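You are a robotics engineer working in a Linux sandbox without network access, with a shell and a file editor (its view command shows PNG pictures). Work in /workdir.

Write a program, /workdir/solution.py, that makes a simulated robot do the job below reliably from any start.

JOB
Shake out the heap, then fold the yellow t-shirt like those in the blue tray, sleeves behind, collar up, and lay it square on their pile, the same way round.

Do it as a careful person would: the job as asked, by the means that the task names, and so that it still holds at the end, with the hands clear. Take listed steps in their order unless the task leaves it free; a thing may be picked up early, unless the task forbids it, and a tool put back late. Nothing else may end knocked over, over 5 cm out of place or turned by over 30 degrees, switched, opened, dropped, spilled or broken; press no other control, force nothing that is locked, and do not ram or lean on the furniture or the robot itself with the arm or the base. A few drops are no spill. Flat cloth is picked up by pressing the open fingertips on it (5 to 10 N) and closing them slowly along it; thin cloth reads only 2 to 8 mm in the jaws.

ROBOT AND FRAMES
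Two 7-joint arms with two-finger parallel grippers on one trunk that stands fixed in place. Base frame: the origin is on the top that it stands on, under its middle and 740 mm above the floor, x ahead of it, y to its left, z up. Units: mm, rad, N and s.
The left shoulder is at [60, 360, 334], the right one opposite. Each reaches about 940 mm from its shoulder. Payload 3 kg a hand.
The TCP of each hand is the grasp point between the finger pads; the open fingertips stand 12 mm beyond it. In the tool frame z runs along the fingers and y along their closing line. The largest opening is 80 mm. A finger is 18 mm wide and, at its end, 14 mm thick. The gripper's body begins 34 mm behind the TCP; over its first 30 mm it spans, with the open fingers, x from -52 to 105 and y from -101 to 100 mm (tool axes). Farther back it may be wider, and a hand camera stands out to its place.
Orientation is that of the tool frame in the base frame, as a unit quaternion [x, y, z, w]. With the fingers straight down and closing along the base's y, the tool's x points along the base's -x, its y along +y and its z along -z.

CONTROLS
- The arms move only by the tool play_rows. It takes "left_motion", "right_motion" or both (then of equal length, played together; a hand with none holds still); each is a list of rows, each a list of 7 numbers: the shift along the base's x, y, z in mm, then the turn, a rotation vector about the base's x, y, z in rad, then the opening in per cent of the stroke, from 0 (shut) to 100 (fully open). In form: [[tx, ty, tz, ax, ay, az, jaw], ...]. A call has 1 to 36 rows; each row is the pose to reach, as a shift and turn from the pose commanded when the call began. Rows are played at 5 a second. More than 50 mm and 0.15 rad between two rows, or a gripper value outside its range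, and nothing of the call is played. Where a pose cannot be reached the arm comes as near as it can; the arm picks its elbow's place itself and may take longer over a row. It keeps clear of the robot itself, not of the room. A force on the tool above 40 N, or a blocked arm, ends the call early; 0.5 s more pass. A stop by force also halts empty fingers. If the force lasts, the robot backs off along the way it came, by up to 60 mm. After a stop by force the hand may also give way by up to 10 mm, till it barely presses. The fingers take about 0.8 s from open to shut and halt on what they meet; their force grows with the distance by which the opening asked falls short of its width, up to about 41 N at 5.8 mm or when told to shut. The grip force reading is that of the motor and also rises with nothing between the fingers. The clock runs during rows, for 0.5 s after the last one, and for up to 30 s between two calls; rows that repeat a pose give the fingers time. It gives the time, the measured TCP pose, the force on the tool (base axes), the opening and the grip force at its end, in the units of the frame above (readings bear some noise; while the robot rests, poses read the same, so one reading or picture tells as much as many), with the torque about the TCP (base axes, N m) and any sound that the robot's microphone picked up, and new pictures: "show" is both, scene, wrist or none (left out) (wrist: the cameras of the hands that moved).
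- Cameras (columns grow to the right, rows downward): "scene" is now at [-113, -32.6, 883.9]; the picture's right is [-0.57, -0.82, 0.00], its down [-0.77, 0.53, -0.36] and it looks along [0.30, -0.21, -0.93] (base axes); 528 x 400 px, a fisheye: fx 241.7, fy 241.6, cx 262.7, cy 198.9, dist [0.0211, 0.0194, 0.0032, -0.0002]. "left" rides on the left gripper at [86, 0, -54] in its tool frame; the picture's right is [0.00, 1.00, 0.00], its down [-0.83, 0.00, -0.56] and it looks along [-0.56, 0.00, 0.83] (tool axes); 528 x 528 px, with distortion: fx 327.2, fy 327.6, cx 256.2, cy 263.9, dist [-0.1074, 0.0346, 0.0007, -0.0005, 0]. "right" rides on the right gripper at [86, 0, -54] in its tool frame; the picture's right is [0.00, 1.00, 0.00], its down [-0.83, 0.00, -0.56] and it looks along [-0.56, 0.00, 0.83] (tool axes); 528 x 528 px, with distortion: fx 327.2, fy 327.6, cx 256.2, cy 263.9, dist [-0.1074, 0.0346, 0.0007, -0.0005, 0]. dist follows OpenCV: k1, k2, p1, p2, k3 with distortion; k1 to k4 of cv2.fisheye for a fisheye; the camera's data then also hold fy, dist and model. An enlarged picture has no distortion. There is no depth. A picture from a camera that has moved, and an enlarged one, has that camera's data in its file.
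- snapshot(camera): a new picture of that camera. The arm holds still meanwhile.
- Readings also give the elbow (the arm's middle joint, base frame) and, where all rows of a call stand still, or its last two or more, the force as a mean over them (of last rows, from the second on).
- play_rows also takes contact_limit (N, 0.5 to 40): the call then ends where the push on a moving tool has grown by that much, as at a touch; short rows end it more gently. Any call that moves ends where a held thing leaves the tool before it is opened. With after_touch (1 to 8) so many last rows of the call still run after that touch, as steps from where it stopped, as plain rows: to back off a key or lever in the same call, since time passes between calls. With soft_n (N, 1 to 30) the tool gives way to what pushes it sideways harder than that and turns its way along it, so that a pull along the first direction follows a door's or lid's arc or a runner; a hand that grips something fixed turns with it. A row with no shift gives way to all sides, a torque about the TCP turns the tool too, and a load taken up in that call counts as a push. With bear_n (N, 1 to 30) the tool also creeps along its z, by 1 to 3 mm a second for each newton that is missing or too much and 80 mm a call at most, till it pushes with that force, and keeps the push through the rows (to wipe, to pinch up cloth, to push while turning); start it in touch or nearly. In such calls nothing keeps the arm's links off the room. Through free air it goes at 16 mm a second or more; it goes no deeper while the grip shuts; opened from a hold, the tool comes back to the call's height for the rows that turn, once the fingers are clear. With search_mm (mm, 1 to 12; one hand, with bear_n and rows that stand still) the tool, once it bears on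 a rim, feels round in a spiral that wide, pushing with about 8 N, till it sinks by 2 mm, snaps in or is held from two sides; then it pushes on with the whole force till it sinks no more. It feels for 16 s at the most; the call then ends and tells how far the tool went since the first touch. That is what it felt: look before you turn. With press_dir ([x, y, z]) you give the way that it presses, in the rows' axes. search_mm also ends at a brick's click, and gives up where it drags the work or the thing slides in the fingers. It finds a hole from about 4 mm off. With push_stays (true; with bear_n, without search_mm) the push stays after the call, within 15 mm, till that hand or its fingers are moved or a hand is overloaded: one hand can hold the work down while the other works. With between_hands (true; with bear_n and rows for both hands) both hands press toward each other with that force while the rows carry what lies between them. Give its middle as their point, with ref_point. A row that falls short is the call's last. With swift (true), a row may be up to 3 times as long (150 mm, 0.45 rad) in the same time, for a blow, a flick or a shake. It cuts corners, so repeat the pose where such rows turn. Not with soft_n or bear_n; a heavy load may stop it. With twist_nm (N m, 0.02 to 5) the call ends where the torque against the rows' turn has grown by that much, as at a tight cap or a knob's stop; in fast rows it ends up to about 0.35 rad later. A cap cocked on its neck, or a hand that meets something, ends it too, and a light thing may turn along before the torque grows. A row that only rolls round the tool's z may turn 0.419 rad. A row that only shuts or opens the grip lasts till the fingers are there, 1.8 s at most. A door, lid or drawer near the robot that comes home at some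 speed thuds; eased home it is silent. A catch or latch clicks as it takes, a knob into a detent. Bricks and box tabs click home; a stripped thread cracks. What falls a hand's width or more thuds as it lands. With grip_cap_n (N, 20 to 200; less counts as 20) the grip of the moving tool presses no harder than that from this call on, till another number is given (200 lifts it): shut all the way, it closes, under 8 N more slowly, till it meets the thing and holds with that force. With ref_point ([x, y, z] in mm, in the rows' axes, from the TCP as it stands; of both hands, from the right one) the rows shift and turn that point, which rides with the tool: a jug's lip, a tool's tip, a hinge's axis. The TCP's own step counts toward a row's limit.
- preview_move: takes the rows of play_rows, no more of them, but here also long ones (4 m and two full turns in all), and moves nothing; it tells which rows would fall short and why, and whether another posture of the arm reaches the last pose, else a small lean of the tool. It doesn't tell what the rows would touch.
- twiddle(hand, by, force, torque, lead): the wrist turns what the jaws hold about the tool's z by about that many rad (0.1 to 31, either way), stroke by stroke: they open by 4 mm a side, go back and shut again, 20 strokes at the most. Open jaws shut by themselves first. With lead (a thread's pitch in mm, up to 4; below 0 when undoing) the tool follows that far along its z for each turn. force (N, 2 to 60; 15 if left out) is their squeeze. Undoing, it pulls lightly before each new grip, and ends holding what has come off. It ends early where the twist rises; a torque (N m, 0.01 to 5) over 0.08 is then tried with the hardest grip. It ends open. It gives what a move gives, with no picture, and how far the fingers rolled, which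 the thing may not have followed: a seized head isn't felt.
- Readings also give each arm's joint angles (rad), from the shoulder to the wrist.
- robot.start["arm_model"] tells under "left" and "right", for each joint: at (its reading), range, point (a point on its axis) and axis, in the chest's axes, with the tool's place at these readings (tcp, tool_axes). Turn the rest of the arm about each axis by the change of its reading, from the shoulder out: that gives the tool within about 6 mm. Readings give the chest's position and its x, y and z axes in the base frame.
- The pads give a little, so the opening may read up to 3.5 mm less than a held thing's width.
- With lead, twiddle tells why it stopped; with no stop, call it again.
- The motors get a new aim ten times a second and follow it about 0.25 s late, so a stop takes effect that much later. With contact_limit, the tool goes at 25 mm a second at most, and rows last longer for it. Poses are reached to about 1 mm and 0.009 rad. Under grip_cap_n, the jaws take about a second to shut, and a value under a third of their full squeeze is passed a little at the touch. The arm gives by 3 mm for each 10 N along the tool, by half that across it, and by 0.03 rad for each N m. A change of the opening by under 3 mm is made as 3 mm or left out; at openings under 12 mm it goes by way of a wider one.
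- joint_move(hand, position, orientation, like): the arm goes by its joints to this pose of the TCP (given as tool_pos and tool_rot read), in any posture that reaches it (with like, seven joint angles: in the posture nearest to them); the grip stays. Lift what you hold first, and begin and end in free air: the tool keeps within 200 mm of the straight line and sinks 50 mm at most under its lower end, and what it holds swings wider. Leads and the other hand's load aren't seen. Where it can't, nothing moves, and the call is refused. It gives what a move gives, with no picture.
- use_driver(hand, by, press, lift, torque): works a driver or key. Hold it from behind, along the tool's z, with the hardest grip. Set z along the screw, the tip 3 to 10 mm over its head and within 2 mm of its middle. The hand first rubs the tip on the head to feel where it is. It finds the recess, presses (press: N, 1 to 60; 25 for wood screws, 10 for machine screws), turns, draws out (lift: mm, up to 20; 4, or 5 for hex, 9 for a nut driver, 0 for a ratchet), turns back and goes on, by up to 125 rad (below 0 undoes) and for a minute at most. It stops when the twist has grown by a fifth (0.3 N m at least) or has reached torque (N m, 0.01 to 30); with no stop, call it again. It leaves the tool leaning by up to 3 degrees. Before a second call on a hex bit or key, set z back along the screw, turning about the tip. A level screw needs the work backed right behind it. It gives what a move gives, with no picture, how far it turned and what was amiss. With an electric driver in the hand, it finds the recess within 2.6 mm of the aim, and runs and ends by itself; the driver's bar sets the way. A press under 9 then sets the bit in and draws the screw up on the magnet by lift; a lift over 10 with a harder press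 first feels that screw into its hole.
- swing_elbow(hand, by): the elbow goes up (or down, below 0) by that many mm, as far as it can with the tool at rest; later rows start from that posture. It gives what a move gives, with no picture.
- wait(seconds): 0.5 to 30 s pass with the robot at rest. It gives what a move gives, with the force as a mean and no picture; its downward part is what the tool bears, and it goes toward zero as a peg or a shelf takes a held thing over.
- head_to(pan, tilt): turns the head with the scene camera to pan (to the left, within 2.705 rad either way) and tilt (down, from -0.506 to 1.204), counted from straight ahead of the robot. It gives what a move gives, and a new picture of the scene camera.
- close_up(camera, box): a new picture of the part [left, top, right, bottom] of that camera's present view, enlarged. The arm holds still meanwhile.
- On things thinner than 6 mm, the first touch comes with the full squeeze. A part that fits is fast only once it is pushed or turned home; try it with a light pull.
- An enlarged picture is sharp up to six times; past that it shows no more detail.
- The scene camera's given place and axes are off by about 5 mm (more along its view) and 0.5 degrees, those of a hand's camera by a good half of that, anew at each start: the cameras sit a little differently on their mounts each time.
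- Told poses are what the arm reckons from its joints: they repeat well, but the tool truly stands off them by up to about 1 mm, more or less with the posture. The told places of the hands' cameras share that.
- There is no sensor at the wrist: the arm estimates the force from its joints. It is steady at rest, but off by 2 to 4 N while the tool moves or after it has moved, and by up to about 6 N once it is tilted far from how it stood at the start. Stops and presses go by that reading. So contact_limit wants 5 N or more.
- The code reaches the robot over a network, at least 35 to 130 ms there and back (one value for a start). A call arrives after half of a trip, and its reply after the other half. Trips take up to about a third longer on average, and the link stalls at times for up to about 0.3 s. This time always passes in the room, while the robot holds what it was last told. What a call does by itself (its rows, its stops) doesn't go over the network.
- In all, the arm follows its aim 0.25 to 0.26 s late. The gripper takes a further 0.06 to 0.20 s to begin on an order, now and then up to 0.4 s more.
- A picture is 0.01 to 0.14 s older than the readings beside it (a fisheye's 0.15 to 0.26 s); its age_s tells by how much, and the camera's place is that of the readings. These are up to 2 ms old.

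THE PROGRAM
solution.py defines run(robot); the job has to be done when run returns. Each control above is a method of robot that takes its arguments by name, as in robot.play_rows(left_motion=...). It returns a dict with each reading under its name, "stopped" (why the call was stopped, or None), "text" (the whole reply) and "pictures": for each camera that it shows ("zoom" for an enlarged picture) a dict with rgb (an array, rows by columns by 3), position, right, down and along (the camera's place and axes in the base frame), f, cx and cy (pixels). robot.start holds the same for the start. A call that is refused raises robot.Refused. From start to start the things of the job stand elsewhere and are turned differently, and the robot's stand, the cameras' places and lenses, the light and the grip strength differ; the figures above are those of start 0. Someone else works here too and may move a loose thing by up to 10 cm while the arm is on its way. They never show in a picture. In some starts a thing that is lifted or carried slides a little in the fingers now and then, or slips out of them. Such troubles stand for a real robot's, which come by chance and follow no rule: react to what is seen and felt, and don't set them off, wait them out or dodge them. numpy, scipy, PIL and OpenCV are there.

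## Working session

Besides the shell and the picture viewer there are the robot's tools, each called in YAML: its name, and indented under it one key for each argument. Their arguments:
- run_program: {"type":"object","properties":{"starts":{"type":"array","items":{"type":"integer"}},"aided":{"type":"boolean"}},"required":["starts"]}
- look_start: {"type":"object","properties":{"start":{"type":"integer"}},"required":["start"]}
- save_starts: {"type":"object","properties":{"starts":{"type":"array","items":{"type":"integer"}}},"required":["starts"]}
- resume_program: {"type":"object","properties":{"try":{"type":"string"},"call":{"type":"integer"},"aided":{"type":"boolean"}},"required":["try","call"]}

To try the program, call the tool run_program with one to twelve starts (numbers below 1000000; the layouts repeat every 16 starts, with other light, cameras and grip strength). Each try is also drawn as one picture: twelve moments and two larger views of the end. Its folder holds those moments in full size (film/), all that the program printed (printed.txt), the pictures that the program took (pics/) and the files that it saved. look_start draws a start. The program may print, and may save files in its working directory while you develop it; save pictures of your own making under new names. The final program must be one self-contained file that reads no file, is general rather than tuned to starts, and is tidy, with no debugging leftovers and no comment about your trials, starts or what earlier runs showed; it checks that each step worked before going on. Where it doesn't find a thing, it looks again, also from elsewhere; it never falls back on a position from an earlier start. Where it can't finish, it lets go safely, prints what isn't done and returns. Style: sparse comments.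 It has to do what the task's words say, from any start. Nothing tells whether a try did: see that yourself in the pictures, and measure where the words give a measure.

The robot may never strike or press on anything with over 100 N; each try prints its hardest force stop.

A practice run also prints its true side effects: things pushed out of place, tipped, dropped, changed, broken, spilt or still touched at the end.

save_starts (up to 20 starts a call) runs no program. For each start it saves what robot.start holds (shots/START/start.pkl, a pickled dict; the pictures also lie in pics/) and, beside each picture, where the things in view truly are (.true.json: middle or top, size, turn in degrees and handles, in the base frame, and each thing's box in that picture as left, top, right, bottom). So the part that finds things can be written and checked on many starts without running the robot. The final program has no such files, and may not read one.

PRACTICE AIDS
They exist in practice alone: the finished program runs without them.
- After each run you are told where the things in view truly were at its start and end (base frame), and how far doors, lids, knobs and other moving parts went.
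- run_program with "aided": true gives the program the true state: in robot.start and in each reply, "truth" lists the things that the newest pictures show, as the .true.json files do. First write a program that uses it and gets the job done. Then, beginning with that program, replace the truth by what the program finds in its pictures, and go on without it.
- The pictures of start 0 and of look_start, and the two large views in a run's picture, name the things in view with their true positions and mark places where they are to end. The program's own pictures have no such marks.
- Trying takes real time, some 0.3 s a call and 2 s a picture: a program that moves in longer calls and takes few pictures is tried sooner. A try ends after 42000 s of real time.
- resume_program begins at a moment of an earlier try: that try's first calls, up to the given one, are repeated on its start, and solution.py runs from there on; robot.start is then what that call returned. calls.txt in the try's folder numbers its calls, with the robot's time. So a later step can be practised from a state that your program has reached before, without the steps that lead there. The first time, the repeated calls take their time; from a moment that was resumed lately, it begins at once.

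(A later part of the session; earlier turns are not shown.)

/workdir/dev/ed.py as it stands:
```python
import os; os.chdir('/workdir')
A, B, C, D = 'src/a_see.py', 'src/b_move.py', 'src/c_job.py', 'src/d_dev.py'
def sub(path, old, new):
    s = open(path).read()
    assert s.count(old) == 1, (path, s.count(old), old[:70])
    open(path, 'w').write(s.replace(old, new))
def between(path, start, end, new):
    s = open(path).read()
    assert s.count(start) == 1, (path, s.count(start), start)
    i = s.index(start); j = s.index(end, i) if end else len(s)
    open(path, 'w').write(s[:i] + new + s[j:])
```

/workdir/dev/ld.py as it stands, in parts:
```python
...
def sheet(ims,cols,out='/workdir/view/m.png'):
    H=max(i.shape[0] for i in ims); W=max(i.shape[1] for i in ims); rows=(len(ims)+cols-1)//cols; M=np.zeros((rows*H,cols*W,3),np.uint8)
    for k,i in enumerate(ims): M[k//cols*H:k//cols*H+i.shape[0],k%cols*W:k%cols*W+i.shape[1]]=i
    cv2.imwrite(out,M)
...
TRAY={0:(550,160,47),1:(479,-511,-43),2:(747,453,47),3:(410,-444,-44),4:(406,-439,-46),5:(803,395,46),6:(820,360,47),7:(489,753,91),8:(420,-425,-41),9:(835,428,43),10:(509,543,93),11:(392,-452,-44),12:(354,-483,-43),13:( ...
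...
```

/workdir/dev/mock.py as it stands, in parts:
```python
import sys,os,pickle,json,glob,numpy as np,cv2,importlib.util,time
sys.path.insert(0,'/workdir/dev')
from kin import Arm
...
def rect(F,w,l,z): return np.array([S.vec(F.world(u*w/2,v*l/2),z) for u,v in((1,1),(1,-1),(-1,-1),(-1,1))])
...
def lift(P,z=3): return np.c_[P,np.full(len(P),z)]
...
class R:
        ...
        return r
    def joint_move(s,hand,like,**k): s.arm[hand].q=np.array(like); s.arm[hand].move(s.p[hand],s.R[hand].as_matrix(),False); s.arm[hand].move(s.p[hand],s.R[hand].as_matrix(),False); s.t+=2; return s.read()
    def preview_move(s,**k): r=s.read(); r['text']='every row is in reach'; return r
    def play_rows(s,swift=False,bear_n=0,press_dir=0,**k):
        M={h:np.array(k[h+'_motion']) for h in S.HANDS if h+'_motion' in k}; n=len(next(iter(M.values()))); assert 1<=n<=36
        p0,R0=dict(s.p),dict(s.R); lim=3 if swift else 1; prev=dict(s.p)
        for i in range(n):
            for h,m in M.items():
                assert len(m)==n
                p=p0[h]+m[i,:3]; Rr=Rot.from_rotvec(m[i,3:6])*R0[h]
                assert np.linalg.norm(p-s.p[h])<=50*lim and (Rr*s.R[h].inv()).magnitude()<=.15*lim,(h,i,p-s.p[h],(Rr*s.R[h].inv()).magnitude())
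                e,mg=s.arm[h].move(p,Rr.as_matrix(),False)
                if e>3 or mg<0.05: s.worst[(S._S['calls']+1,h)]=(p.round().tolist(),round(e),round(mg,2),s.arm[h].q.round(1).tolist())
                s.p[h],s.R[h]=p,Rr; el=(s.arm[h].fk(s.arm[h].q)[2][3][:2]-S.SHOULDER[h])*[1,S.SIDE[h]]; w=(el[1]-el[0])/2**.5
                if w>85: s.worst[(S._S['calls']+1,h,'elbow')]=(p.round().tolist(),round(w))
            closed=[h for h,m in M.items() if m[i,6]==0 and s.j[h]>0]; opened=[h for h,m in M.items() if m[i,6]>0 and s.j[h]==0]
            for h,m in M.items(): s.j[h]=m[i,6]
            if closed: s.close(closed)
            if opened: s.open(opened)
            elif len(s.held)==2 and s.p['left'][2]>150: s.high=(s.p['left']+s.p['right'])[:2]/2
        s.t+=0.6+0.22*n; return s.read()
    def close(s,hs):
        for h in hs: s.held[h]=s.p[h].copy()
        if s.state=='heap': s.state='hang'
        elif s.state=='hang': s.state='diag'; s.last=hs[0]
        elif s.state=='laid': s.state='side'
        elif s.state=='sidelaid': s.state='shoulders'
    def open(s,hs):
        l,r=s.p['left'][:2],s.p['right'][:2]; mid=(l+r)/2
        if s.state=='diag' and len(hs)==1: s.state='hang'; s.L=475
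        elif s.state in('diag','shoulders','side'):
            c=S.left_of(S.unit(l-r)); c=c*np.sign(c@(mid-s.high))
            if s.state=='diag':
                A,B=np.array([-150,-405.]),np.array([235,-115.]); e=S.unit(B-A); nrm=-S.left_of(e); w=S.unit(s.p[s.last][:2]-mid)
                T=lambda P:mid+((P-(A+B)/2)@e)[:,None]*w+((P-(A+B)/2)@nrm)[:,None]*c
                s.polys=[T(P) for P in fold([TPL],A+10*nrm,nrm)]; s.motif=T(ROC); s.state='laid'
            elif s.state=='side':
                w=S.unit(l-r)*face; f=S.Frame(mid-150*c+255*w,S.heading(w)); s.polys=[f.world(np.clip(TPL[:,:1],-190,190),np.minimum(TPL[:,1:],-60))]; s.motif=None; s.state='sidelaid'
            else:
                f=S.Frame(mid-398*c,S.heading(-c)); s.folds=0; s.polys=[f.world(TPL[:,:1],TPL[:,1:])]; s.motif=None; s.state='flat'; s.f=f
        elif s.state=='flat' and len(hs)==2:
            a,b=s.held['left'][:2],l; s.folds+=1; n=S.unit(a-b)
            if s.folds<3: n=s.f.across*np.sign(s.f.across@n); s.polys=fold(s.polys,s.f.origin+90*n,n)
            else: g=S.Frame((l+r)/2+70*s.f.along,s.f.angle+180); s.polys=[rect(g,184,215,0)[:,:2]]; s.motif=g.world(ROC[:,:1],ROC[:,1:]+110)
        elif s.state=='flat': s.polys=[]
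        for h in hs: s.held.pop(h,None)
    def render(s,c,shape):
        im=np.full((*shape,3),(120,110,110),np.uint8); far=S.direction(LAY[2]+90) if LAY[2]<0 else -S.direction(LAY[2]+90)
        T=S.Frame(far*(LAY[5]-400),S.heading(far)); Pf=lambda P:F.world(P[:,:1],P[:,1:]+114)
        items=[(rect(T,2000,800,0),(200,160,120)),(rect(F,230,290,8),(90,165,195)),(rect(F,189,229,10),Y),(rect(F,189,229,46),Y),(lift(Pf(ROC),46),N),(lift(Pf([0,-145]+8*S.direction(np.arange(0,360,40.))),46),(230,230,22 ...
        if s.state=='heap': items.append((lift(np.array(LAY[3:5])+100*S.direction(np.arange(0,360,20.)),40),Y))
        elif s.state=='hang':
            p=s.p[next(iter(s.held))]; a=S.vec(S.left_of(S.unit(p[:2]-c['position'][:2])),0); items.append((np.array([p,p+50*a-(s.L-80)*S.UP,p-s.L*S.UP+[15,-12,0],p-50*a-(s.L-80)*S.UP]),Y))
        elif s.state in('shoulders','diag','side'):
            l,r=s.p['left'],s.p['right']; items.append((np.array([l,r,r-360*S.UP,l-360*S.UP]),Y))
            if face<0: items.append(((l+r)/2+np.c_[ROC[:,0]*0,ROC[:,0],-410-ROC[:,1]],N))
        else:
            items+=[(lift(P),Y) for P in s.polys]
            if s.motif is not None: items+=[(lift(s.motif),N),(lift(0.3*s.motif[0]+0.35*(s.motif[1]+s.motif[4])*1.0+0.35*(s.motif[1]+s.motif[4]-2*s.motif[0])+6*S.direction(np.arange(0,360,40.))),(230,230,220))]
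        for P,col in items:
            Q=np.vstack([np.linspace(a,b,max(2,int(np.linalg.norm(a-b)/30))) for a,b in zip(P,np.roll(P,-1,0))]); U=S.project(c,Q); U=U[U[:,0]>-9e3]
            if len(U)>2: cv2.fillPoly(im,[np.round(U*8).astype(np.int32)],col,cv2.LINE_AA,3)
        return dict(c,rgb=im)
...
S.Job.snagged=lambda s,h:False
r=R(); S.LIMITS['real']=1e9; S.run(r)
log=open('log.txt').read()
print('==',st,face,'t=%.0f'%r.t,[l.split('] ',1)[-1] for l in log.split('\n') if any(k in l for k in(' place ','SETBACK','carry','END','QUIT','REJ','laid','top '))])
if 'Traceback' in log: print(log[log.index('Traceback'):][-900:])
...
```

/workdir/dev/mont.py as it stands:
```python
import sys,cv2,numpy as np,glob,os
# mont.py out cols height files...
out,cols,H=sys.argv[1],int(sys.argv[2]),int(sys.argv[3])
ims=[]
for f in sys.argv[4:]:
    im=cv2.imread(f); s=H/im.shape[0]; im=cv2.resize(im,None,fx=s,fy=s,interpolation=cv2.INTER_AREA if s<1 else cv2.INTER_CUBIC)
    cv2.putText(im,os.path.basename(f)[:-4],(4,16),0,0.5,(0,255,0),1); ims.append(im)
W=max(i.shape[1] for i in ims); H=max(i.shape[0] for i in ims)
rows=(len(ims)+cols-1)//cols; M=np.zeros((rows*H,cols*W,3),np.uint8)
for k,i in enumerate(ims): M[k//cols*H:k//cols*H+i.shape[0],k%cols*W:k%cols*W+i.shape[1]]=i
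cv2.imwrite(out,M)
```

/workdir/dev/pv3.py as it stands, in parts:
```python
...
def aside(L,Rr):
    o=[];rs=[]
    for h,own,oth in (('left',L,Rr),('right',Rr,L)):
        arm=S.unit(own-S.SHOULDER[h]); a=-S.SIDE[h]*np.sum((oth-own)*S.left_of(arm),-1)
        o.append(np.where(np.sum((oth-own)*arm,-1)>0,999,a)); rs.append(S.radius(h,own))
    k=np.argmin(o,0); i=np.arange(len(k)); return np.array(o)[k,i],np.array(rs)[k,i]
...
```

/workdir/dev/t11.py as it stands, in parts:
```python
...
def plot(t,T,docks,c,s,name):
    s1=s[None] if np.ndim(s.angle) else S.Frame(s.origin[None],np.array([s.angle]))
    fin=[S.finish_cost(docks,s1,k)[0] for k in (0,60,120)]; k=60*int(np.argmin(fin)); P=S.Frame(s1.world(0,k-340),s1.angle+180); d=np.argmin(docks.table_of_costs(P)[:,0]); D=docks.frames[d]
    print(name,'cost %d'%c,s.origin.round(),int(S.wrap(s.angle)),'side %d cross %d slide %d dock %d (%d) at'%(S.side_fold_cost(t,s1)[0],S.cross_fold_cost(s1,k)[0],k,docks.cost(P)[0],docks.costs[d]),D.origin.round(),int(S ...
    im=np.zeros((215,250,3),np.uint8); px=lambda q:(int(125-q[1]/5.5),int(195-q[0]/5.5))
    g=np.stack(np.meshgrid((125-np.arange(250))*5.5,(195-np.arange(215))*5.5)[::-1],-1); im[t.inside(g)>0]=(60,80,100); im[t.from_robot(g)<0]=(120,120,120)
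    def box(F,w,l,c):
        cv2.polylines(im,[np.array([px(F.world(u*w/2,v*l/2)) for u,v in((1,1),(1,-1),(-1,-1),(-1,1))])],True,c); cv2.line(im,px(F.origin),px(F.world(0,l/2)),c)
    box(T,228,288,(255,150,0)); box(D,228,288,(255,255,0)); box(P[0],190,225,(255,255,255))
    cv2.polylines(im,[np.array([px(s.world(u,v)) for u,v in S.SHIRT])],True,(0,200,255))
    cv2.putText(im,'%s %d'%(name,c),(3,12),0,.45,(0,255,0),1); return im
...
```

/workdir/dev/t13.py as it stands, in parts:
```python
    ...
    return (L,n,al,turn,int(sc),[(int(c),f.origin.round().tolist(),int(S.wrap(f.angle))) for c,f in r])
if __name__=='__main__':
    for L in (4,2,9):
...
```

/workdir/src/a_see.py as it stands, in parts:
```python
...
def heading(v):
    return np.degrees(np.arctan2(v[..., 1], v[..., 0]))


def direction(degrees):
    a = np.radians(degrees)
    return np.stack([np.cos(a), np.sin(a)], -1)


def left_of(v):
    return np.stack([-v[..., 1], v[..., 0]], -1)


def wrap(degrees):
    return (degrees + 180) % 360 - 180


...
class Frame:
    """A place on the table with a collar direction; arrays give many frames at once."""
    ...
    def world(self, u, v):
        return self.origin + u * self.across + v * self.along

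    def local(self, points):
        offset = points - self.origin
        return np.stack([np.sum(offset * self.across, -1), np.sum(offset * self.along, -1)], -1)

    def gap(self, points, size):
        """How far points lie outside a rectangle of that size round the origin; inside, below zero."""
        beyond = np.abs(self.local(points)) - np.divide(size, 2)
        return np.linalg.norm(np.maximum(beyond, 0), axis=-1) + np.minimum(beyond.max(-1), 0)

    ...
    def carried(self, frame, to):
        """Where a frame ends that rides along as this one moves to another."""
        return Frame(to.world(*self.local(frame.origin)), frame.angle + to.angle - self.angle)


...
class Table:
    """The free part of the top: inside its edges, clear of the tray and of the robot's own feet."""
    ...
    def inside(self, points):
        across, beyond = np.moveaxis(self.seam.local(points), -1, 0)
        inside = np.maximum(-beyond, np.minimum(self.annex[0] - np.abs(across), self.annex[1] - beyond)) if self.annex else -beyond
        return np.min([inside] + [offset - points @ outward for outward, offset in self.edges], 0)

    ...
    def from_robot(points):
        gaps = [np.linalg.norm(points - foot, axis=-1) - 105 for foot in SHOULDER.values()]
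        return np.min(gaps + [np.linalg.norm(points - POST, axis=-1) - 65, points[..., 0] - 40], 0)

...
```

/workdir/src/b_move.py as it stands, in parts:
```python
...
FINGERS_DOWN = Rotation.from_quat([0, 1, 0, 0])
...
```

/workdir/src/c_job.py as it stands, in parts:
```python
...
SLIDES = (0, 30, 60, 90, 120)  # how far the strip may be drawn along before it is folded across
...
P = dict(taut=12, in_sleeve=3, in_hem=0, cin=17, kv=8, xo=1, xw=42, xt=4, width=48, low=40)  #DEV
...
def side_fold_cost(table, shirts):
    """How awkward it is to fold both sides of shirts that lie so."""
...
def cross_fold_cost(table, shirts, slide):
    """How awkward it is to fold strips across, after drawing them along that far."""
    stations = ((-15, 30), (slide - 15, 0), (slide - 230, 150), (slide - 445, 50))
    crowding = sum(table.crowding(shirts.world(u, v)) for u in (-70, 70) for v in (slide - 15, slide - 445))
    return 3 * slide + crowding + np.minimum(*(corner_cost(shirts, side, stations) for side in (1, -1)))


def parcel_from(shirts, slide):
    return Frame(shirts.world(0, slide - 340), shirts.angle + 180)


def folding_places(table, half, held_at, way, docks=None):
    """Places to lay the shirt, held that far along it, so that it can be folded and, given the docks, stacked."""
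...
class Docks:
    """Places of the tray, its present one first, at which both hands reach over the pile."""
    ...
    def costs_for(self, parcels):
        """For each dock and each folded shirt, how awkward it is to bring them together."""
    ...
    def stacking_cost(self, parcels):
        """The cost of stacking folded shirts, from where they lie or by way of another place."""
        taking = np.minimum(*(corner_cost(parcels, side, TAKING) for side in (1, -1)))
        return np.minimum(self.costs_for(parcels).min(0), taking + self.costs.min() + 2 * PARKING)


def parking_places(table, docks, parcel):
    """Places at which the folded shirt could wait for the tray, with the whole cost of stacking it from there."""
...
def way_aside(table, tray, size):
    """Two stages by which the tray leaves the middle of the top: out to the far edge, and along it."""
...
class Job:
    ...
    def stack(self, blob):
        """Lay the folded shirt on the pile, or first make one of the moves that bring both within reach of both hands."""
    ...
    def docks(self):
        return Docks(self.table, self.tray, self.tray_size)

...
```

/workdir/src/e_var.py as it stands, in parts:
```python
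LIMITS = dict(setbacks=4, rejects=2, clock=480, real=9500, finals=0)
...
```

```bash
cd /workdir && cat > dev/t14.py <<'EOF'
from ld import *
import time
S.note=lambda *a:None
ED={0:[(-46,506),(44,416)],1:[(46,538),(-44,609)],2:[(-46,402),(43,765)],3:[(46,545),(-44,513)],4:[(44,525),(-46,507)],5:[(-45,515),(44,757)],6:[(-46,522),(43,756)],7:[(0,718),(89,663)],8:[(44,542),(-45,507)],9:[(-45,470),(44,803)],10:[(-1,718),(89,461)],11:[(45,534),(-45,508)],12:[(44,542),(-46,503)],13:[(-1,714),(89,454)],14:[(0,702),(90,552)],15:[(-46,458),(43,378)]}
SZ=np.array([228.,288])
def table(L):
    T=S.Frame(TRAY[L][:2],TRAY[L][2]+90.); t=S.Table.__new__(S.Table); t.pile=T; t.annex=None; t.edges=[(S.direction(ED[L][0][0]),ED[L][0][1])]
    tw=S.left_of(t.edges[0][0]); tw=tw*np.sign(tw@(T.origin-S.POST)); t.seam=S.Frame(T.origin-S.SEAM*tw,S.heading(tw)); return t,T
def plot(t,T,docks,c,s,name,extra=()):
    s1=s[None]
    fin=[S.cross_fold_cost(t,s1,k)[0]+docks.stacking_cost(S.parcel_from(s1,k))[0] for k in S.SLIDES]; k=S.SLIDES[int(np.argmin(fin))]; P=S.parcel_from(s1,k); cs=docks.costs_for(P)[:,0]; d=np.argmin(cs); D=docks.frames[d]
    t0=time.time(); pk=S.parking_places(t,docks,P[0]); t0=time.time()-t0
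    print(name,'cost %d'%c,s.origin.round(),int(S.wrap(s.angle)),'side %d cross %d slide %d dock %d (%d) at'%(S.side_fold_cost(t,s1)[0],S.cross_fold_cost(t,s1,k)[0],k,cs[d],docks.costs[d]),D.origin.round(),int(S.wrap(D.angle)),'park %d'%pk[0][0],pk[0][1].origin.round(),int(S.wrap(pk[0][1].angle)),'%.1f'%t0)
    im=np.zeros((215,250,3),np.uint8); px=lambda q:(int(125-q[1]/5.5),int(195-q[0]/5.5))
    g=np.stack(np.meshgrid((125-np.arange(250))*5.5,(195-np.arange(215))*5.5)[::-1],-1); im[t.inside(g)>0]=(60,80,100); im[t.from_robot(g)<0]=(120,120,120)
    def box(F,w,l,c):
        cv2.polylines(im,[np.array([px(F.world(u*w/2,v*l/2)) for u,v in((1,1),(1,-1),(-1,-1),(-1,1))])],True,c); cv2.line(im,px(F.origin),px(F.world(0,l/2)),c)
    box(T,228,288,(255,150,0)); box(D,228,288,(255,255,0)); box(P[0],190,225,(255,255,255))
    if pk[0][0]<cs[d]: box(pk[0][1],190,225,(255,0,255))
    for f in extra: box(f,228,288,(0,0,255))
    cv2.polylines(im,[np.array([px(s.world(u,v)) for u,v in S.SHIRT])],True,(0,200,255))
    cv2.putText(im,'%s %d'%(name,c),(3,12),0,.45,(0,255,0),1); return im
if __name__=='__main__':
    ims=[]
    for L in [int(a) for a in sys.argv[1:]] or (1,3,4,8,11,12,2,5,6,9,7,10,13,14,0,15):
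        t,T=table(L); t0=time.time()
        c0=[int(S.folding_places(t,135,-70,w)[0][0][0]) for w in (1,-1)]; t1=time.time(); aside=[]
        if min(c0)>S.CRAMPED:
            t.annex=(SZ[1]/2+110,S.SEAM+SZ[0]/2+10); aside=S.way_aside(t,T,SZ); home=T; T=aside[-1]; t.pile=T; aside=[home,aside[0]]
        t2=time.time(); docks=S.Docks(t,T,SZ); t3=time.time()
        print('L',L,'nostack',c0,'times %.1f %.1f'%(t1-t0,t3-t2),[f.origin.round() for f in aside+[T]])
        for way in (1,-1):
            t0=time.time(); pl,depth=S.folding_places(t,135,-70,way,docks); c,f,side=pl[0]; t0=time.time()-t0
            ims.append(plot(t,T,docks,c,S.Frame(f.world(0,70),f.angle),'L%d w%d'%(L,way),aside))
        print('   t %.1f'%t0)
    sheet(ims,8)
EOF
cd dev && time python3 t14.py
```

```text
L 1 nostack [7846, 3894] times 0.4 0.1 [array([ 479., -511.])]
L1 w1 cost 14137 [ 472. -249.] -80 side 1510 cross 1617 slide 0 dock 4911 (1771) at [ 500. -220.] 17 park 8086 [470. 110.] 40 1.6
L1 w-1 cost 13269 [259.  95.] 150 side 1324 cross 1944 slide 0 dock 95064 (94425) at [ 479. -511.] 47 park 6304 [500. 110.] -45 1.7
   t 1.5
L 3 nostack [19751, 15090] times 0.4 0.1 [array([ 410., -444.])]
L3 w1 cost 29252 [452. 249.] 80 side 2280 cross 2172 slide 30 dock 34102 (32912) at [ 410. -444.] 46 park 9560 [470. 140.] -25 1.6
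L3 w-1 cost 24596 [ 266. -125.] -140 side 2690 cross 5616 slide 0 dock 33068 (32912) at [ 410. -444.] 46 park 10283 [470. 140.] -20 1.7
   t 1.6
L 4 nostack [26316, 21876] times 0.4 0.1 [array([ 406., -439.])]
L4 w1 cost 35721 [432. 229.] 80 side 2621 cross 3338 slide 60 dock 30925 (29752) at [ 406. -439.] 44 park 12666 [440. 140.] -55 1.6
L4 w-1 cost 31462 [ 246. -125.] -140 side 4689 cross 11142 slide 0 dock 29985 (29752) at [ 406. -439.] 44 park 11835 [440. 110.] 10 1.6
   t 1.5
L 8 nostack [22711, 16809] times 0.4 0.1 [array([ 420., -425.])]
L8 w1 cost 32070 [452. 249.] 80 side 2280 cross 2302 slide 30 dock 28527 (27313) at [ 420. -425.] 49 park 11707 [470. 170.] -40 1.8
L8 w-1 cost 26276 [ 266. -125.] -140 side 3007 cross 5616 slide 0 dock 27493 (27313) at [ 420. -425.] 49 park 11578 [440. 110.] 10 1.6
   t 1.6
L 11 nostack [24466, 18932] times 0.5 0.1 [array([ 392., -452.])]
L11 w1 cost 33966 [432. 249.] 80 side 3695 cross 3695 slide 30 dock 40318 (39108) at [ 392. -452.] 46 park 11407 [470. 140.] -25 1.7
L11 w-1 cost 28466 [ 266. -125.] -140 side 2647 cross 5616 slide 0 dock 39264 (39108) at [ 392. -452.] 46 park 11381 [440. 110.] 10 1.6
   t 1.5
L 12 nostack [23283, 17462] times 0.5 0.1 [array([ 354., -483.])]
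L12 w1 cost 33009 [452. 249.] 80 side 2280 cross 2172 slide 30 dock 64999 (63801) at [ 354. -483.] 47 park 15004 [500. 170.] -40 1.6
L12 w-1 cost 27162 [239. -95.] -150 side 2416 cross 5466 slide 0 dock 64014 (63801) at [ 354. -483.] 47 park 14316 [440. 140.] 15 1.6
   t 1.5
L 2 nostack [30458, 28633] times 0.4 0.1 [array([747., 453.])]
L2 w1 cost 39684 [492. -29.] -80 side 6764 cross 1327 slide 120 dock 41062 (1243) at [650. 230.] 137 park 6413 [440.  80.] 115 1.6
L2 w-1 cost 38534 [219.   5.] -150 side 11078 cross 4733 slide 0 dock 144798 (4279) at [590. 170.] -13 park 8492 [410.  50.] 75 1.7
   t 1.6
L 5 nostack [6001, 5983] times 0.5 0.1 [array([803., 395.])]
L5 w1 cost 11776 [ 440. -150.] -90 side 1251 cross 1432 slide 120 dock 2743 (1500) at [650. 260.] 136 park 5872 [470.  20.] 120 1.7
L5 w-1 cost 12392 [460. 310.] 90 side 1746 cross 1246 slide 0 dock 2815 (1353) at [560. 320.] 151 park 6852 [440. -70.] -90 1.7
   t 1.7
L 6 nostack [4714, 4482] times 0.4 0.1 [array([820., 360.])]
L6 w1 cost 9791 [ 460. -170.] -90 side 640 cross 1080 slide 120 dock 2625 (1760) at [560. 320.] 152 park 6232 [440.  50.] 90 1.7
L6 w-1 cost 10270 [460. 310.] 90 side 1746 cross 1246 slide 0 dock 3189 (1760) at [560. 320.] 152 park 7127 [470. -70.] -105 1.5
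   t 1.5
L 9 nostack [11880, 11753] times 0.5 0.1 [array([835., 428.])]
L9 w1 cost 20634 [ 420. -130.] -90 side 3428 cross 2317 slide 120 dock 2252 (1381) at [650. 260.] 133 park 5921 [440.  50.] 90 1.7
L9 w-1 cost 21327 [239. -35.] -150 side 5167 cross 1972 slide 0 dock 130720 (3403) at [500. 110.] 43 park 8066 [440.  20.] 90 1.6
   t 1.6
L 7 nostack [3381, 1795] times 0.4 0.1 [array([489., 753.])]
L7 w1 cost 5921 [460. 250.] 90 side 651 cross 681 slide 0 dock 2540 (1703) at [560. 260.] 166 park 6545 [460. -90.] -90 1.6
L7 w-1 cost 4403 [270.   0.] -180 side 0 cross 1105 slide 0 dock 2607 (2368) at [560. 290.] -29 park 6601 [560. -10.] 0 1.7
   t 1.6
L 10 nostack [3257, 1842] times 0.4 0.1 [array([509., 543.])]
L10 w1 cost 5665 [460. 250.] 90 side 651 cross 681 slide 0 dock 2408 (1467) at [560. 290.] 153 park 6413 [460. -90.] -90 1.6
L10 w-1 cost 4193 [270.   0.] -180 side 0 cross 1105 slide 0 dock 2351 (2135) at [530. 320.] -27 park 6352 [560. -10.] 0 1.6
   t 1.5
L 13 nostack [3453, 2015] times 0.4 0.1 [array([525., 535.])]
L13 w1 cost 5842 [460. 250.] 90 side 651 cross 681 slide 0 dock 2388 (1536) at [530. 290.] 164 park 6383 [ 500. -130.] -105 1.5
L13 w-1 cost 4421 [250.   0.] -180 side 0 cross 1454 slide 0 dock 2405 (2157) at [560. 320.] -31 park 6395 [560. -10.] 0 1.6
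   t 1.5
L 14 nostack [4581, 2150] times 0.4 0.1 [array([421., 648.])]
L14 w1 cost 7100 [460. 250.] 90 side 651 cross 681 slide 0 dock 2518 (1578) at [560. 290.] 153 park 6524 [460. -90.] -90 1.6
L14 w-1 cost 4623 [250.   0.] -180 side 0 cross 1454 slide 0 dock 2472 (2256) at [530. 320.] -27 park 6473 [560. -10.] 0 1.6
   t 1.5
L 0 nostack [85360, 75013] times 0.4 0.1 [array([550., 160.]), array([650.,  56.]), array([ 319., -263.])]
L0 w1 cost 23721 [ 440. -130.] -90 side 1544 cross 5093 slide 0 dock 4942 (1870) at [ 440. -130.] 92 park 7281 [530. 230.] 135 1.5
L0 w-1 cost 17156 [306. 225.] 140 side 411 cross 5098 slide 0 dock 75854 (1870) at [ 440. -130.] 92 park 6613 [530. 170.] -40 1.6
   t 1.5
L 15 nostack [157609, 151691] times 0.4 0.1 [array([531., 117.]), array([585.,  61.]), array([ 341., -176.])]
L15 w1 cost 63364 [ 452. -149.] -80 side 7243 cross 11231 slide 120 dock 44087 (20232) at [ 341. -176.] 132 park 11998 [500. 200.] 145 1.7
L15 w-1 cost 48605 [286. 225.] 140 side 4207 cross 9207 slide 0 dock 95999 (1807) at [ 410. -100.] 102 park 9307 [530. 170.] -40 1.5
   t 1.5
real	1m51.853s
user	1m40.157s
sys	0m10.256s
```

View /workdir/view/m.png

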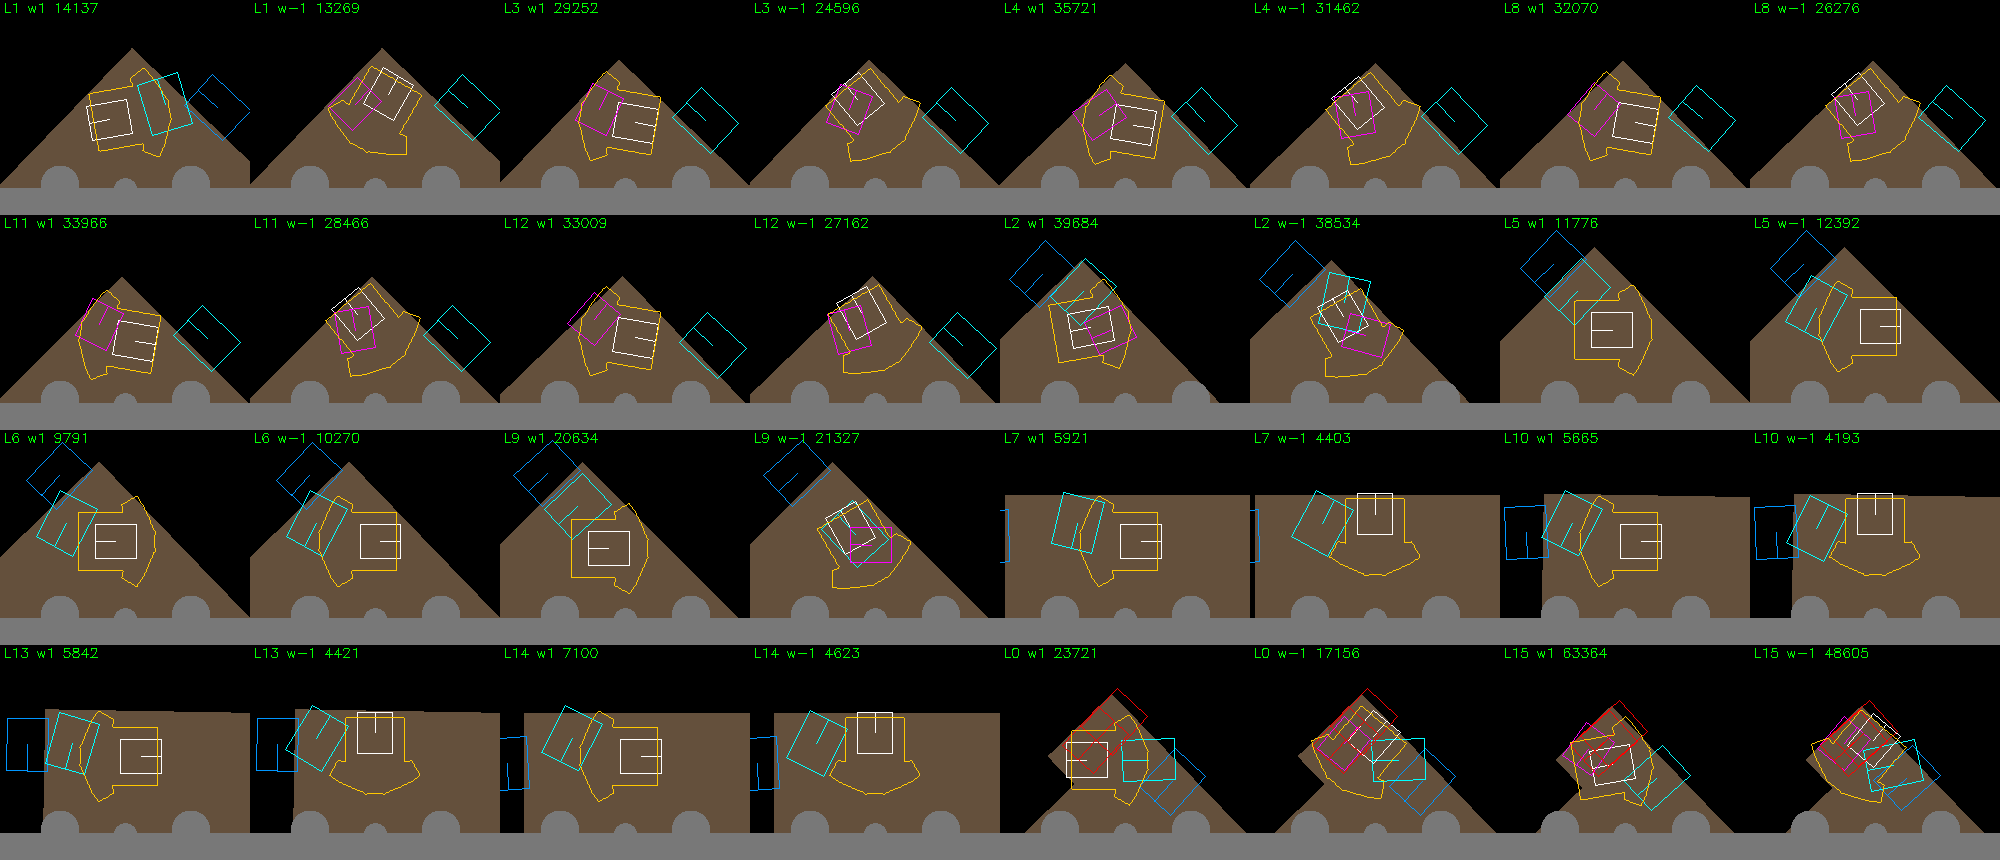

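```bash
cd /workdir && python3 - <<'EOF'
import sys; sys.path.insert(0,'/workdir/dev')
from ed import *
M='/workdir/dev/mock.py'
sub(M,"""    def joint_move(s,hand,like,**k): s.arm[hand].q=np.array(like);""","""    def joint_move(s,hand,like,position,orientation,**k): s.p[hand]=np.array(position); s.R[hand]=Rot.from_quat(orientation); s.arm[hand].q=np.array(like);""")
sub(M,"def play_rows(s,swift=False,bear_n=0,press_dir=0,**k):","def play_rows(s,swift=False,bear_n=0,press_dir=0,contact_limit=0,**k):")
sub(M,"""            if closed: s.close(closed)
            if opened: s.open(opened)""","""            if s.rim and s.j[s.rim[0]]==0:
                global F
                F=s.rim[1].carried(s.rim[2],s.hf(s.rim[0]))
            if closed and len(closed)==1 and s.p[closed[0]][2]<30 and abs(F.gap(s.p[closed[0]][:2],(230,290)))<15 and abs((s.R[closed[0]]*S.FINGERS_DOWN.inv()).as_euler('ZYX',degrees=True)[1]-30)<1: s.rim=(closed[0],s.hf(closed[0]),F); continue
            if opened and s.rim: s.rim=None; continue
            if closed: s.close(closed)
            if opened: s.open(opened)""")
sub(M,"    def close(s,hs):","""    rim=None; on=None
    def hf(s,h): return S.Frame(s.p[h][:2],(s.R[h]*S.FINGERS_DOWN.inv()).as_euler('ZYX',degrees=True)[0])
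    def close(s,hs):""")
sub(M,"s.motif=g.world(ROC[:,:1],ROC[:,1:]+110)","s.motif=g.world(ROC[:,:1],ROC[:,1:]+110); s.g=g; s.state='parcel'")
sub(M,"        elif s.state=='flat': s.polys=[]","""        elif s.state=='parcel':
            fr=lambda a,b:S.Frame((a+b)[:2]/2,S.heading((a-b)[:2])); g=s.g=fr(s.held['left'],s.held['right']).carried(s.g,fr(l,r))
            s.polys=[rect(g,184,215,0)[:,:2]]; s.motif=g.world(ROC[:,:1],ROC[:,1:]+110)
            if np.linalg.norm(g.origin-F.origin)<60: s.on=(F,g); s.state='stacked'; s.polys=[]; s.motif=None; print('stacked',F.local(g.origin).round(),round(S.wrap(g.angle-F.angle)))""")
sub(M,"        if s.state=='heap': items.append","""        if s.on:
            g=s.on[0].carried(s.on[1],F); Pg=lambda P:g.world(P[:,:1],P[:,1:]+110); items+=[(rect(g,184,215,72),Y),(lift(Pg(ROC),74),N),(lift(Pg([0,-145]+8*S.direction(np.arange(0,360,40.))),74),(230,230,220))]
        if s.state=='heap': items.append""")
sub(M,"(' place ','SETBACK','carry','END','QUIT','REJ','laid','top ')","('SETBACK','move ','ASIDE','END','QUIT','REJ','laid','FINAL','JUMP','NONE')")
sub(M,"S.LIMITS['real']=1e9;","S.LIMITS['real']=1e9; S.LIMITS['clock']=900;")
EOF
for s in 7 3 0; do timeout 500 python3 dev/mock.py $s 2>&1 | cut -c1-700 | tail -14; done
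```

```text
stacked [ 1. -4.] 0
== 7 1 t=247 ['set NONE of 0', 'laid shoulders', 'laid hem', 'move park [440.  50.] 90', 'move slide [560. 320.] 151', 'move lay [560. 321.] 151', 'FINAL beyond [[-6.0, -6.0], [-4.0, -12.0]] off [ 1. -7.] skew 0 hull 4524.75 3592.0', 'END']
stacked [2. 1.] 0
== 3 1 t=236 ['set NONE of 0', 'laid shoulders', 'laid hem', 'move park [470. 110.] 0', 'move slide [ 440. -160.] 31', 'move lay [ 439. -160.] 31', 'FINAL beyond [[-7.0, -11.0], [-2.0, -10.0]] off [ 2. -4.] skew 0 hull 4556.25 3496.0', 'END']
   IK (71, 'left') ([251.0, 180.0, 99.0], 0, (0.04), [0.9, -0.2, -0.2, 3.0, 0.1, 0.6, 0.6])
   IK (72, 'left') ([284.0, 208.0, 134.0], 0, (0.04), [0.8, -0.3, -0.2, 3.0, -0.1, 0.7, 0.5])
   IK (72, 'left', 'elbow') ([419.0, 318.0, 275.0], 87)
   IK (104, 'left') ([327.0, 208.0, 32.0], 9, (0.0), [0.5, 0.3, -0.2, 2.8, -1.8, 0.1, 2.1])
stacked [4. 2.] 0
== 0 1 t=267 ['ASIDE [array([632.,  88.]), array([ 311., -269.])]', 'set NONE of 0', 'laid shoulders', 'laid hem', 'move park [500. 200.] -30', 'move slide [ 470. -100.] 62', 'move lay [470. -98.] 62', 'FINAL beyond [[-9.0, -10.0], [-0.0, -9.0]] off [ 4. -3.] skew 1 hull 4545.0 3504.0', 'END']
   IK (86, 'left') ([315.0, 237.0, 76.0], 0, (0.04), [0.4, -0.0, 0.0, 3.0, -0.5, 0.3, -0.7])
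   IK (89, 'left', 'elbow') ([163.0, 101.0, 488.0], 141)
   IK (90, 'left', 'elbow') ([163.0, 101.0, 488.0], 138)
   IK (92, 'left', 'elbow') ([300.0, 180.0, 271.0], 98)
```

```bash
cd /workdir && (for s in 1 2 4 5 6 8 9 10; do timeout 280 python3 dev/mock.py $s -1 2>&1 | grep -v "   IK" | cut -c1-520 | tail -8; done > /tmp/ma.txt) & (cd /workdir; for s in 11 12 13 14 15 31 18 25; do timeout 280 python3 dev/mock.py $s $(( s>20 ? -1 : 1 )) 2>&1 | grep -v "   IK" | cut -c1-520 | tail -8; done > /tmp/mb.txt); wait; cat /tmp/ma.txt /tmp/mb.txt | sed "s/'set NONE of 0', //; s/FINAL beyond.*skew/skew/"
```

```text
stacked [0. 4.] 0
== 1 -1 t=242 ['laid shoulders', 'laid hem', 'move park [440.  50.] -95', 'move slide [ 500. -220.] 17', 'move lay [ 500. -219.] 17', 'skew 0 hull 4542.75 3504.0', 'END']
stacked [0. 0.] 0
== 2 -1 t=205 ['laid shoulders', 'laid hem', 'move slide [560. 320.] 152', 'move lay [560. 320.] 152', 'skew 0 hull 4538.25 3472.0', 'END']
stacked [1. 5.] 0
== 4 -1 t=230 ['laid shoulders', 'laid hem', 'move park [410. 140.] -95', 'move slide [ 440. -160.] 29', 'move lay [ 440. -160.] 29', 'skew 0 hull 4509.0 3556.0', 'END']
stacked [-1.  0.] 0
== 5 -1 t=209 ['laid shoulders', 'laid hem', 'move slide [560. 320.] 152', 'move lay [560. 320.] 152', 'skew 0 hull 4520.25 3560.0', 'END']
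stacked [-1.  0.] 0
== 6 -1 t=204 ['laid shoulders', 'laid hem', 'move slide [560. 320.] 152', 'move lay [560. 320.] 152', 'skew 0 hull 4538.25 3520.0', 'END']
stacked [-0. -0.] 0
== 8 -1 t=224 ['laid shoulders', 'laid hem', 'move park [530. 140.] 145', 'move slide [ 440. -130.] 124', 'move lay [ 442. -130.] 124', 'skew 1 hull 4558.5 3520.0', 'END']
stacked [-1.  0.] 0
== 9 -1 t=202 ['laid shoulders', 'laid hem', 'move slide [560. 320.] 152', 'move lay [560. 320.] 152', 'skew 0 hull 4572.0 3532.0', 'END']
stacked [-1. -0.] 0
== 10 -1 t=200 ['laid shoulders', 'laid hem', 'move slide [560. 290.] 153', 'move lay [560. 291.] 153', 'skew 0 hull 4502.25 3516.0', 'END']
stacked [-0.  0.] 0
== 11 1 t=230 ['laid shoulders', 'laid hem', 'move park [560. 110.] 135', 'move slide [ 410. -100.] 121', 'move lay [ 412. -100.] 121', 'skew 0 hull 4500.0 3520.0', 'END']
stacked [-1. -0.] 0
== 12 1 t=235 ['laid shoulders', 'laid hem', 'move park [560.  80.] 135', 'move slide [ 380. -100.] 122', 'move lay [ 382. -100.] 122', 'skew 0 hull 4533.75 3516.0', 'END']
stacked [3. 0.] 0
== 13 1 t=207 ['laid shoulders', 'laid hem', 'move slide [530. 290.] 164', 'move lay [530. 290.] 164', 'skew 1 hull 4558.5 3516.0', 'END']
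stacked [ 1. -3.] 0
== 14 1 t=240 ['laid shoulders', 'laid hem', 'move park [440.  50.] 90', 'move slide [620. 290.] 138', 'move lay [620. 291.] 138', 'skew 0 hull 4502.25 3488.0', 'END']
stacked [4. 1.] 0
== 15 1 t=255 ['ASIDE [array([611.,  30.]), array([ 329., -224.])]', 'laid shoulders', 'laid hem', 'move park [470. 170.] -25', 'move slide [ 440. -130.] 87', 'move lay [ 440. -129.] 87', 'skew 0 hull 4538.25 3488.0', 'END']
    if opened: s.open(opened)
               ~~~~~~^^^^^^^^
  File "/workdir/dev/mock.py", line 83, in open
    fr=lambda a,b:S.Frame((a+b)[:2]/2,S.heading((a-b)[:2])); g=s.g=fr(s.held['left'],s.held['right']).carried(s.g,fr(l,r))
                                                                      ~~~~~~^^^^^^^^
KeyError: 'left'


stacked [ 1. -3.] 0
== 18 1 t=237 ['laid shoulders', 'laid hem', 'move park [440.  20.] 90', 'move slide [590. 290.] 137', 'move lay [590. 290.] 137', 'skew -1 hull 4497.75 3544.0', 'END']
stacked [-1.  0.] 0
== 25 -1 t=202 ['laid shoulders', 'laid hem', 'move slide [560. 320.] 152', 'move lay [560. 320.] 152', 'skew 0 hull 4572.0 3532.0', 'END']
```

```bash
cd /workdir && grep -v "  mv" /tmp/mock/m_start31/log.txt | cut -c1-220 | tail -50
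```

```text
[156 203s] SETBACK the hanging shirt was not seen
[157 203s] peek 28 setback  None
[161 209s] Traceback (most recent call last):
  File "/workdir/solution.py", line 1708, in run
    job.advance()
    ~~~~~~~~~~~^^
  File "/workdir/solution.py", line 1691, in advance
    self.open_up(blob)
    ~~~~~~~~~~~~^^^^^^
  File "/workdir/solution.py", line 1364, in open_up
    return self.shake_out(self.take_up(blob, self.misses + len(self.lays)))
           ~~~~~~~~~~~~~~^^^^^^^^^^^^^^^^^^^^^^^^^^^^^^^^^^^^^^^^^^^^^^^^^^
  File "/workdir/solution.py", line 1261, in shake_out
    length = self.catch_tip(holder)
  File "/workdir/solution.py", line 1234, in catch_tip
    first, spot = self.sight_tip(catcher, hang)
                  ~~~~~~~~~~~~~~^^^^^^^^^^^^^^^
  File "/workdir/solution.py", line 1219, in sight_tip
    raise Setback("the hanging shirt was not seen")
S.Setback: the hanging shirt was not seen

During handling of the above exception, another exception occurred:

Traceback (most recent call last):
  File "/workdir/solution.py", line 1807, in run
    try: globals().get("dev_main", _run)(_Proxy(robot)); note("END")
         ~~~~~~~~~~~~~~~~~~~~~~~~~~~~~~~^^^^^^^^^^^^^^^
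  File "/workdir/solution.py", line 1714, in run
    job.let_go()
    ~~~~~~~~~~^^
  File "/workdir/solution.py", line 1668, in let_go
    arms.move({hand: [step(hand)]}, EASY)
    ~~~~~~~~~^^^^^^^^^^^^^^^^^^^^^^^^^^^^
  File "/workdir/solution.py", line 682, in move
    played = self.play({hand: p[:count] for hand, p in poses.items()}, options)
  File "/workdir/solution.py", line 699, in play
    reply = self.call("play_rows", **self.rows(poses), **options)
  File "/workdir/solution.py", line 578, in call
    reply = getattr(self.robot, name)(**arguments)
  File "/workdir/solution.py", line 1791, in f
    try: r = getattr(s.r, name)(**k)
             ~~~~~~~~~~~~~~~~~~^^^^^
  File "/workdir/dev/mock.py", line 54, in play_rows
    if opened: s.open(opened)
               ~~~~~~^^^^^^^^
  File "/workdir/dev/mock.py", line 83, in open
    fr=lambda a,b:S.Frame((a+b)[:2]/2,S.heading((a-b)[:2])); g=s.g=fr(s.held['left'],s.held['right']).carried(s.g,fr(l,r))
                                                                      ~~~~~~^^^^^^^^
KeyError: 'left'
```

```bash
cd /workdir && grep -v "  mv" /tmp/mock/m_start31/log.txt | cut -c1-200 | grep -v "draw\|peek" | head -70 | tail -48; ls /tmp/mock/m_start31/*.png | tail -12
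```

```text
[38 43s] set 0 of 4 False
[43 49s] tip [563.  62. 384.]
[51 57s] tip [567. -77. 294.]
[53 59s] length 446
[54 62s] place [(1611, 320, 160, 150), (3221, 360, 120, 140)]
[55 62s] pick 0 of 10
[63 74s] shirt area 107268 True match 0.35 short 40 sleeves 169 yoke 0.91/0.98 ['6.3/331', '10.8/238']
[63 74s] grips ['shoulders 0.0', 'side 10.9', 'side 16.2', 'side 16.3']
[66 76s] set 0 of 4 False
[69 81s] gaps [3.0, 3.0]
[71 84s] face 0
[71 84s] place [(47517, 420, -100, -90), (47998, 460, 220, 80)]
[72 84s] pick 0 of 10
[77 93s] laid shoulders
[80 98s] shirt area 119020 False match 0.61 short 56 sleeves 179 yoke 0.40/0.56 ['0.1/318', '3.7/358']
[80 98s] grips ['hem 2.1', 'hem 10.4', 'side 11.6', 'side 16.8']
[83 100s] set 0 of 4 False
[86 105s] gaps [3.0, 3.0]
[88 108s] face 3544
[88 108s] place [(29877, 240, 80, 170), (37030, 200, 20, -170)]
[89 108s] pick 0 of 10
[94 116s] laid hem
[96 118s] shirt area 145288 False match 0.92 short 27 sleeves 248 yoke 0.97/0.98 ['0.4/319', '5.9/333']
[96 118s] grips ['shoulders 0.0', 'side 15.3', 'side 15.7', 'side 17.4']
[99 120s] set 0 of 4 False
[102 125s] gaps [3.0, 3.0]
[104 128s] face 0
[104 128s] place [(47425, 420, -100, -90), (47921, 460, 220, 80)]
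[105 128s] pick 0 of 10
[110 138s] laid shoulders
[113 142s] shirt area 109172 False match 0.61 short 58 sleeves 90 yoke 0.67/0.77 ['3.8/251', '12.0/245']
[113 142s] grips ['hem 7.4', 'shoulders 12.0', 'side 21.4']
[117 146s] set 0 of 3 False
[120 151s] gaps [3.0, 3.0]
[122 154s] face 0
[122 154s] place [(39923, 600, -60, -40), (41702, 420, 220, 90)]
[123 154s] pick 0 of 10
[128 164s] laid hem
[130 166s] shirt area 109156 False match 0.61 short 58 sleeves 90 yoke 0.67/0.77 ['4.1/248', '12.1/241']
[130 166s] grips ['shoulders 0.0', 'hem 19.7', 'side 20.5']
[133 167s] set 0 of 3 False
[136 172s] gaps [3.0, 3.0]
[138 175s] face 0
[138 175s] place [(42988, 420, -100, -90), (44406, 520, -60, -60)]
[139 175s] pick 0 of 10
[144 185s] laid shoulders
[147 190s] shirt area 36840 True None yoke 0.37/0.55 []
[147 190s] grips []
/tmp/mock/m_start31/d17_face.png
/tmp/mock/m_start31/d18_held.png
/tmp/mock/m_start31/d19_state.png
/tmp/mock/m_start31/d20_edge.png
/tmp/mock/m_start31/d21_face.png
/tmp/mock/m_start31/d22_held.png
/tmp/mock/m_start31/d23_state.png
/tmp/mock/m_start31/d24_edge.png
/tmp/mock/m_start31/d25_face.png
/tmp/mock/m_start31/d26_held.png
/tmp/mock/m_start31/d27_state.png
/tmp/mock/m_start31/d28_setback.png
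```

```bash
cd /workdir && python3 dev/mont.py view/m.png 5 300 /tmp/mock/m_start31/d*state.png /tmp/mock/m_start15/d*state.png /tmp/mock/m_start15/d*parcel.png; grep -h "tray\|edges\|ASIDE" /tmp/mock/m_start31/log.txt | cut -c1-200 | head
```

```text
[9 11s] edges [(-47, 482)]
[9 11s] ASIDE [array([611.,  30.]), array([ 329., -224.])]
[12 13s] slide tray left 0 [ 560.  -49.   20. -138.] [ 639. -137.   20. -138.] None
[17 19s] peek 1 tray  None
[20 23s] tray [611.  30.] 132 [230. 290.] moved [-0.  0.] 0.2
[20 23s] tray off [380.   2.] 0.2 None
[23 24s] slide tray right 1299 [ 607. -135.   20.  -48.] [ 325. -390.   20.  -48.] None
[28 32s] peek 2 tray  None
[31 35s] tray [ 329. -225.] 132 [230. 289.] moved [ 0. -0.] 0.1
[31 35s] tray off [ 0. -0.] 0.1 None
```

View /workdir/view/m.png

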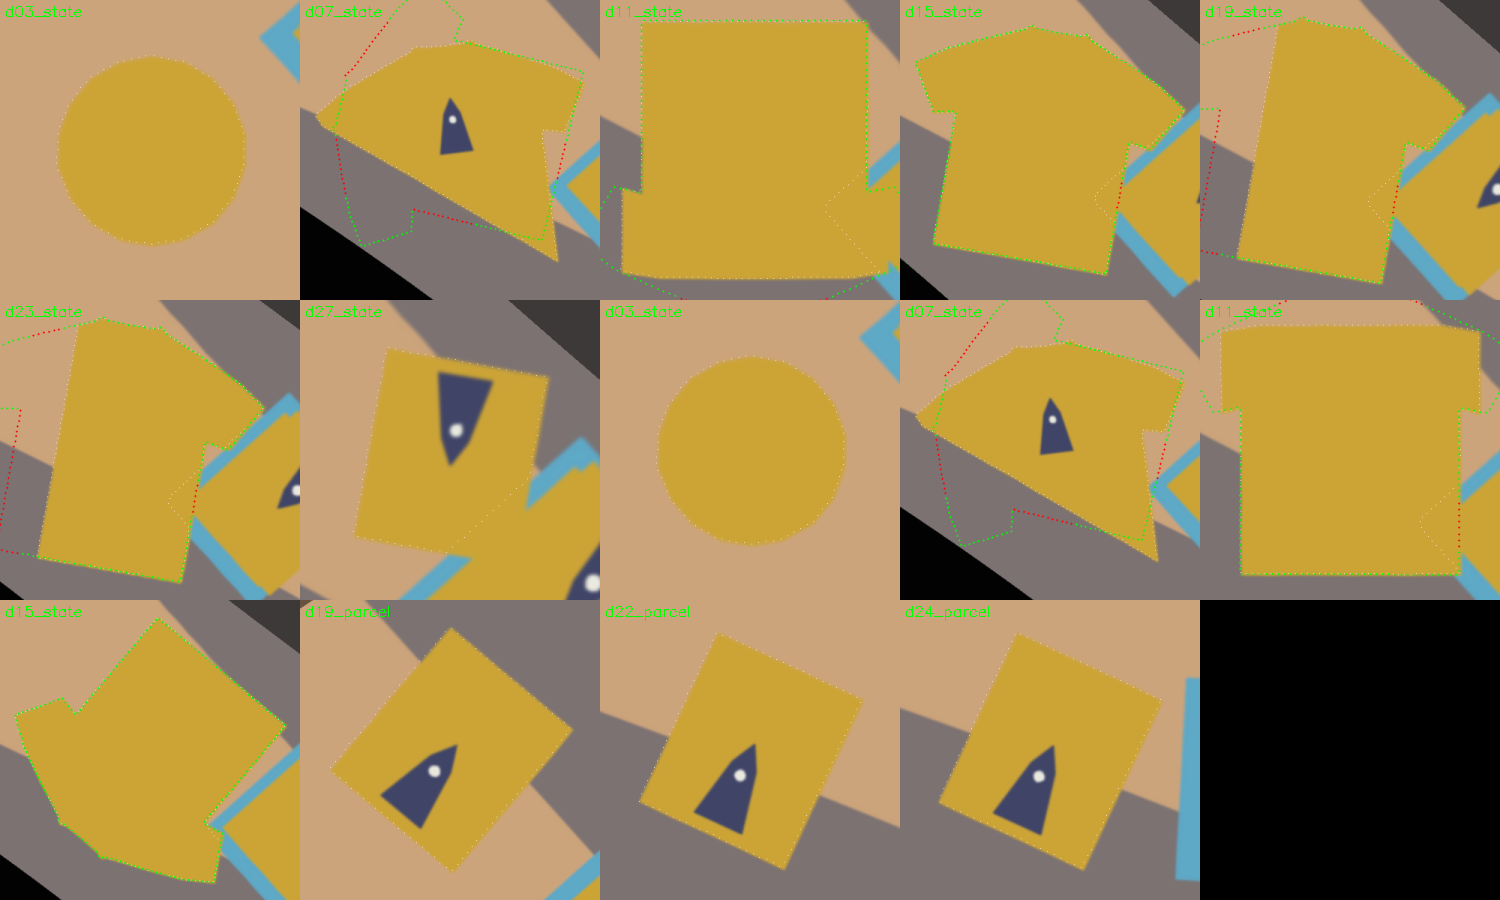

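```bash
cd /workdir && cat dev/t12.py; ls runs/*/k*scene.pkl | awk -F'start' '{split($2,a,"/"); if (a[1]%16==0 || a[1]%16==15) print $0}'
```

```text
from ld import *
ims=[]
for f in sys.argv[1:]:
    p=load('/workdir/'+f); v=S.View.level(p,(450,0),(600,750),z=0,res=2.4); im=bgr(v)
    for x in range(0,1001,100):
        for y in range(-700,701,100): dot(im,v,np.array([x,y]),(255,0,255) if x and y else (0,255,0),1)
    ims.append(np.ascontiguousarray(np.rot90(im)[:,::-1]))
sheet(ims,2)
runs/021_start48/k007_scene.pkl
runs/021_start63/k007_scene.pkl
```

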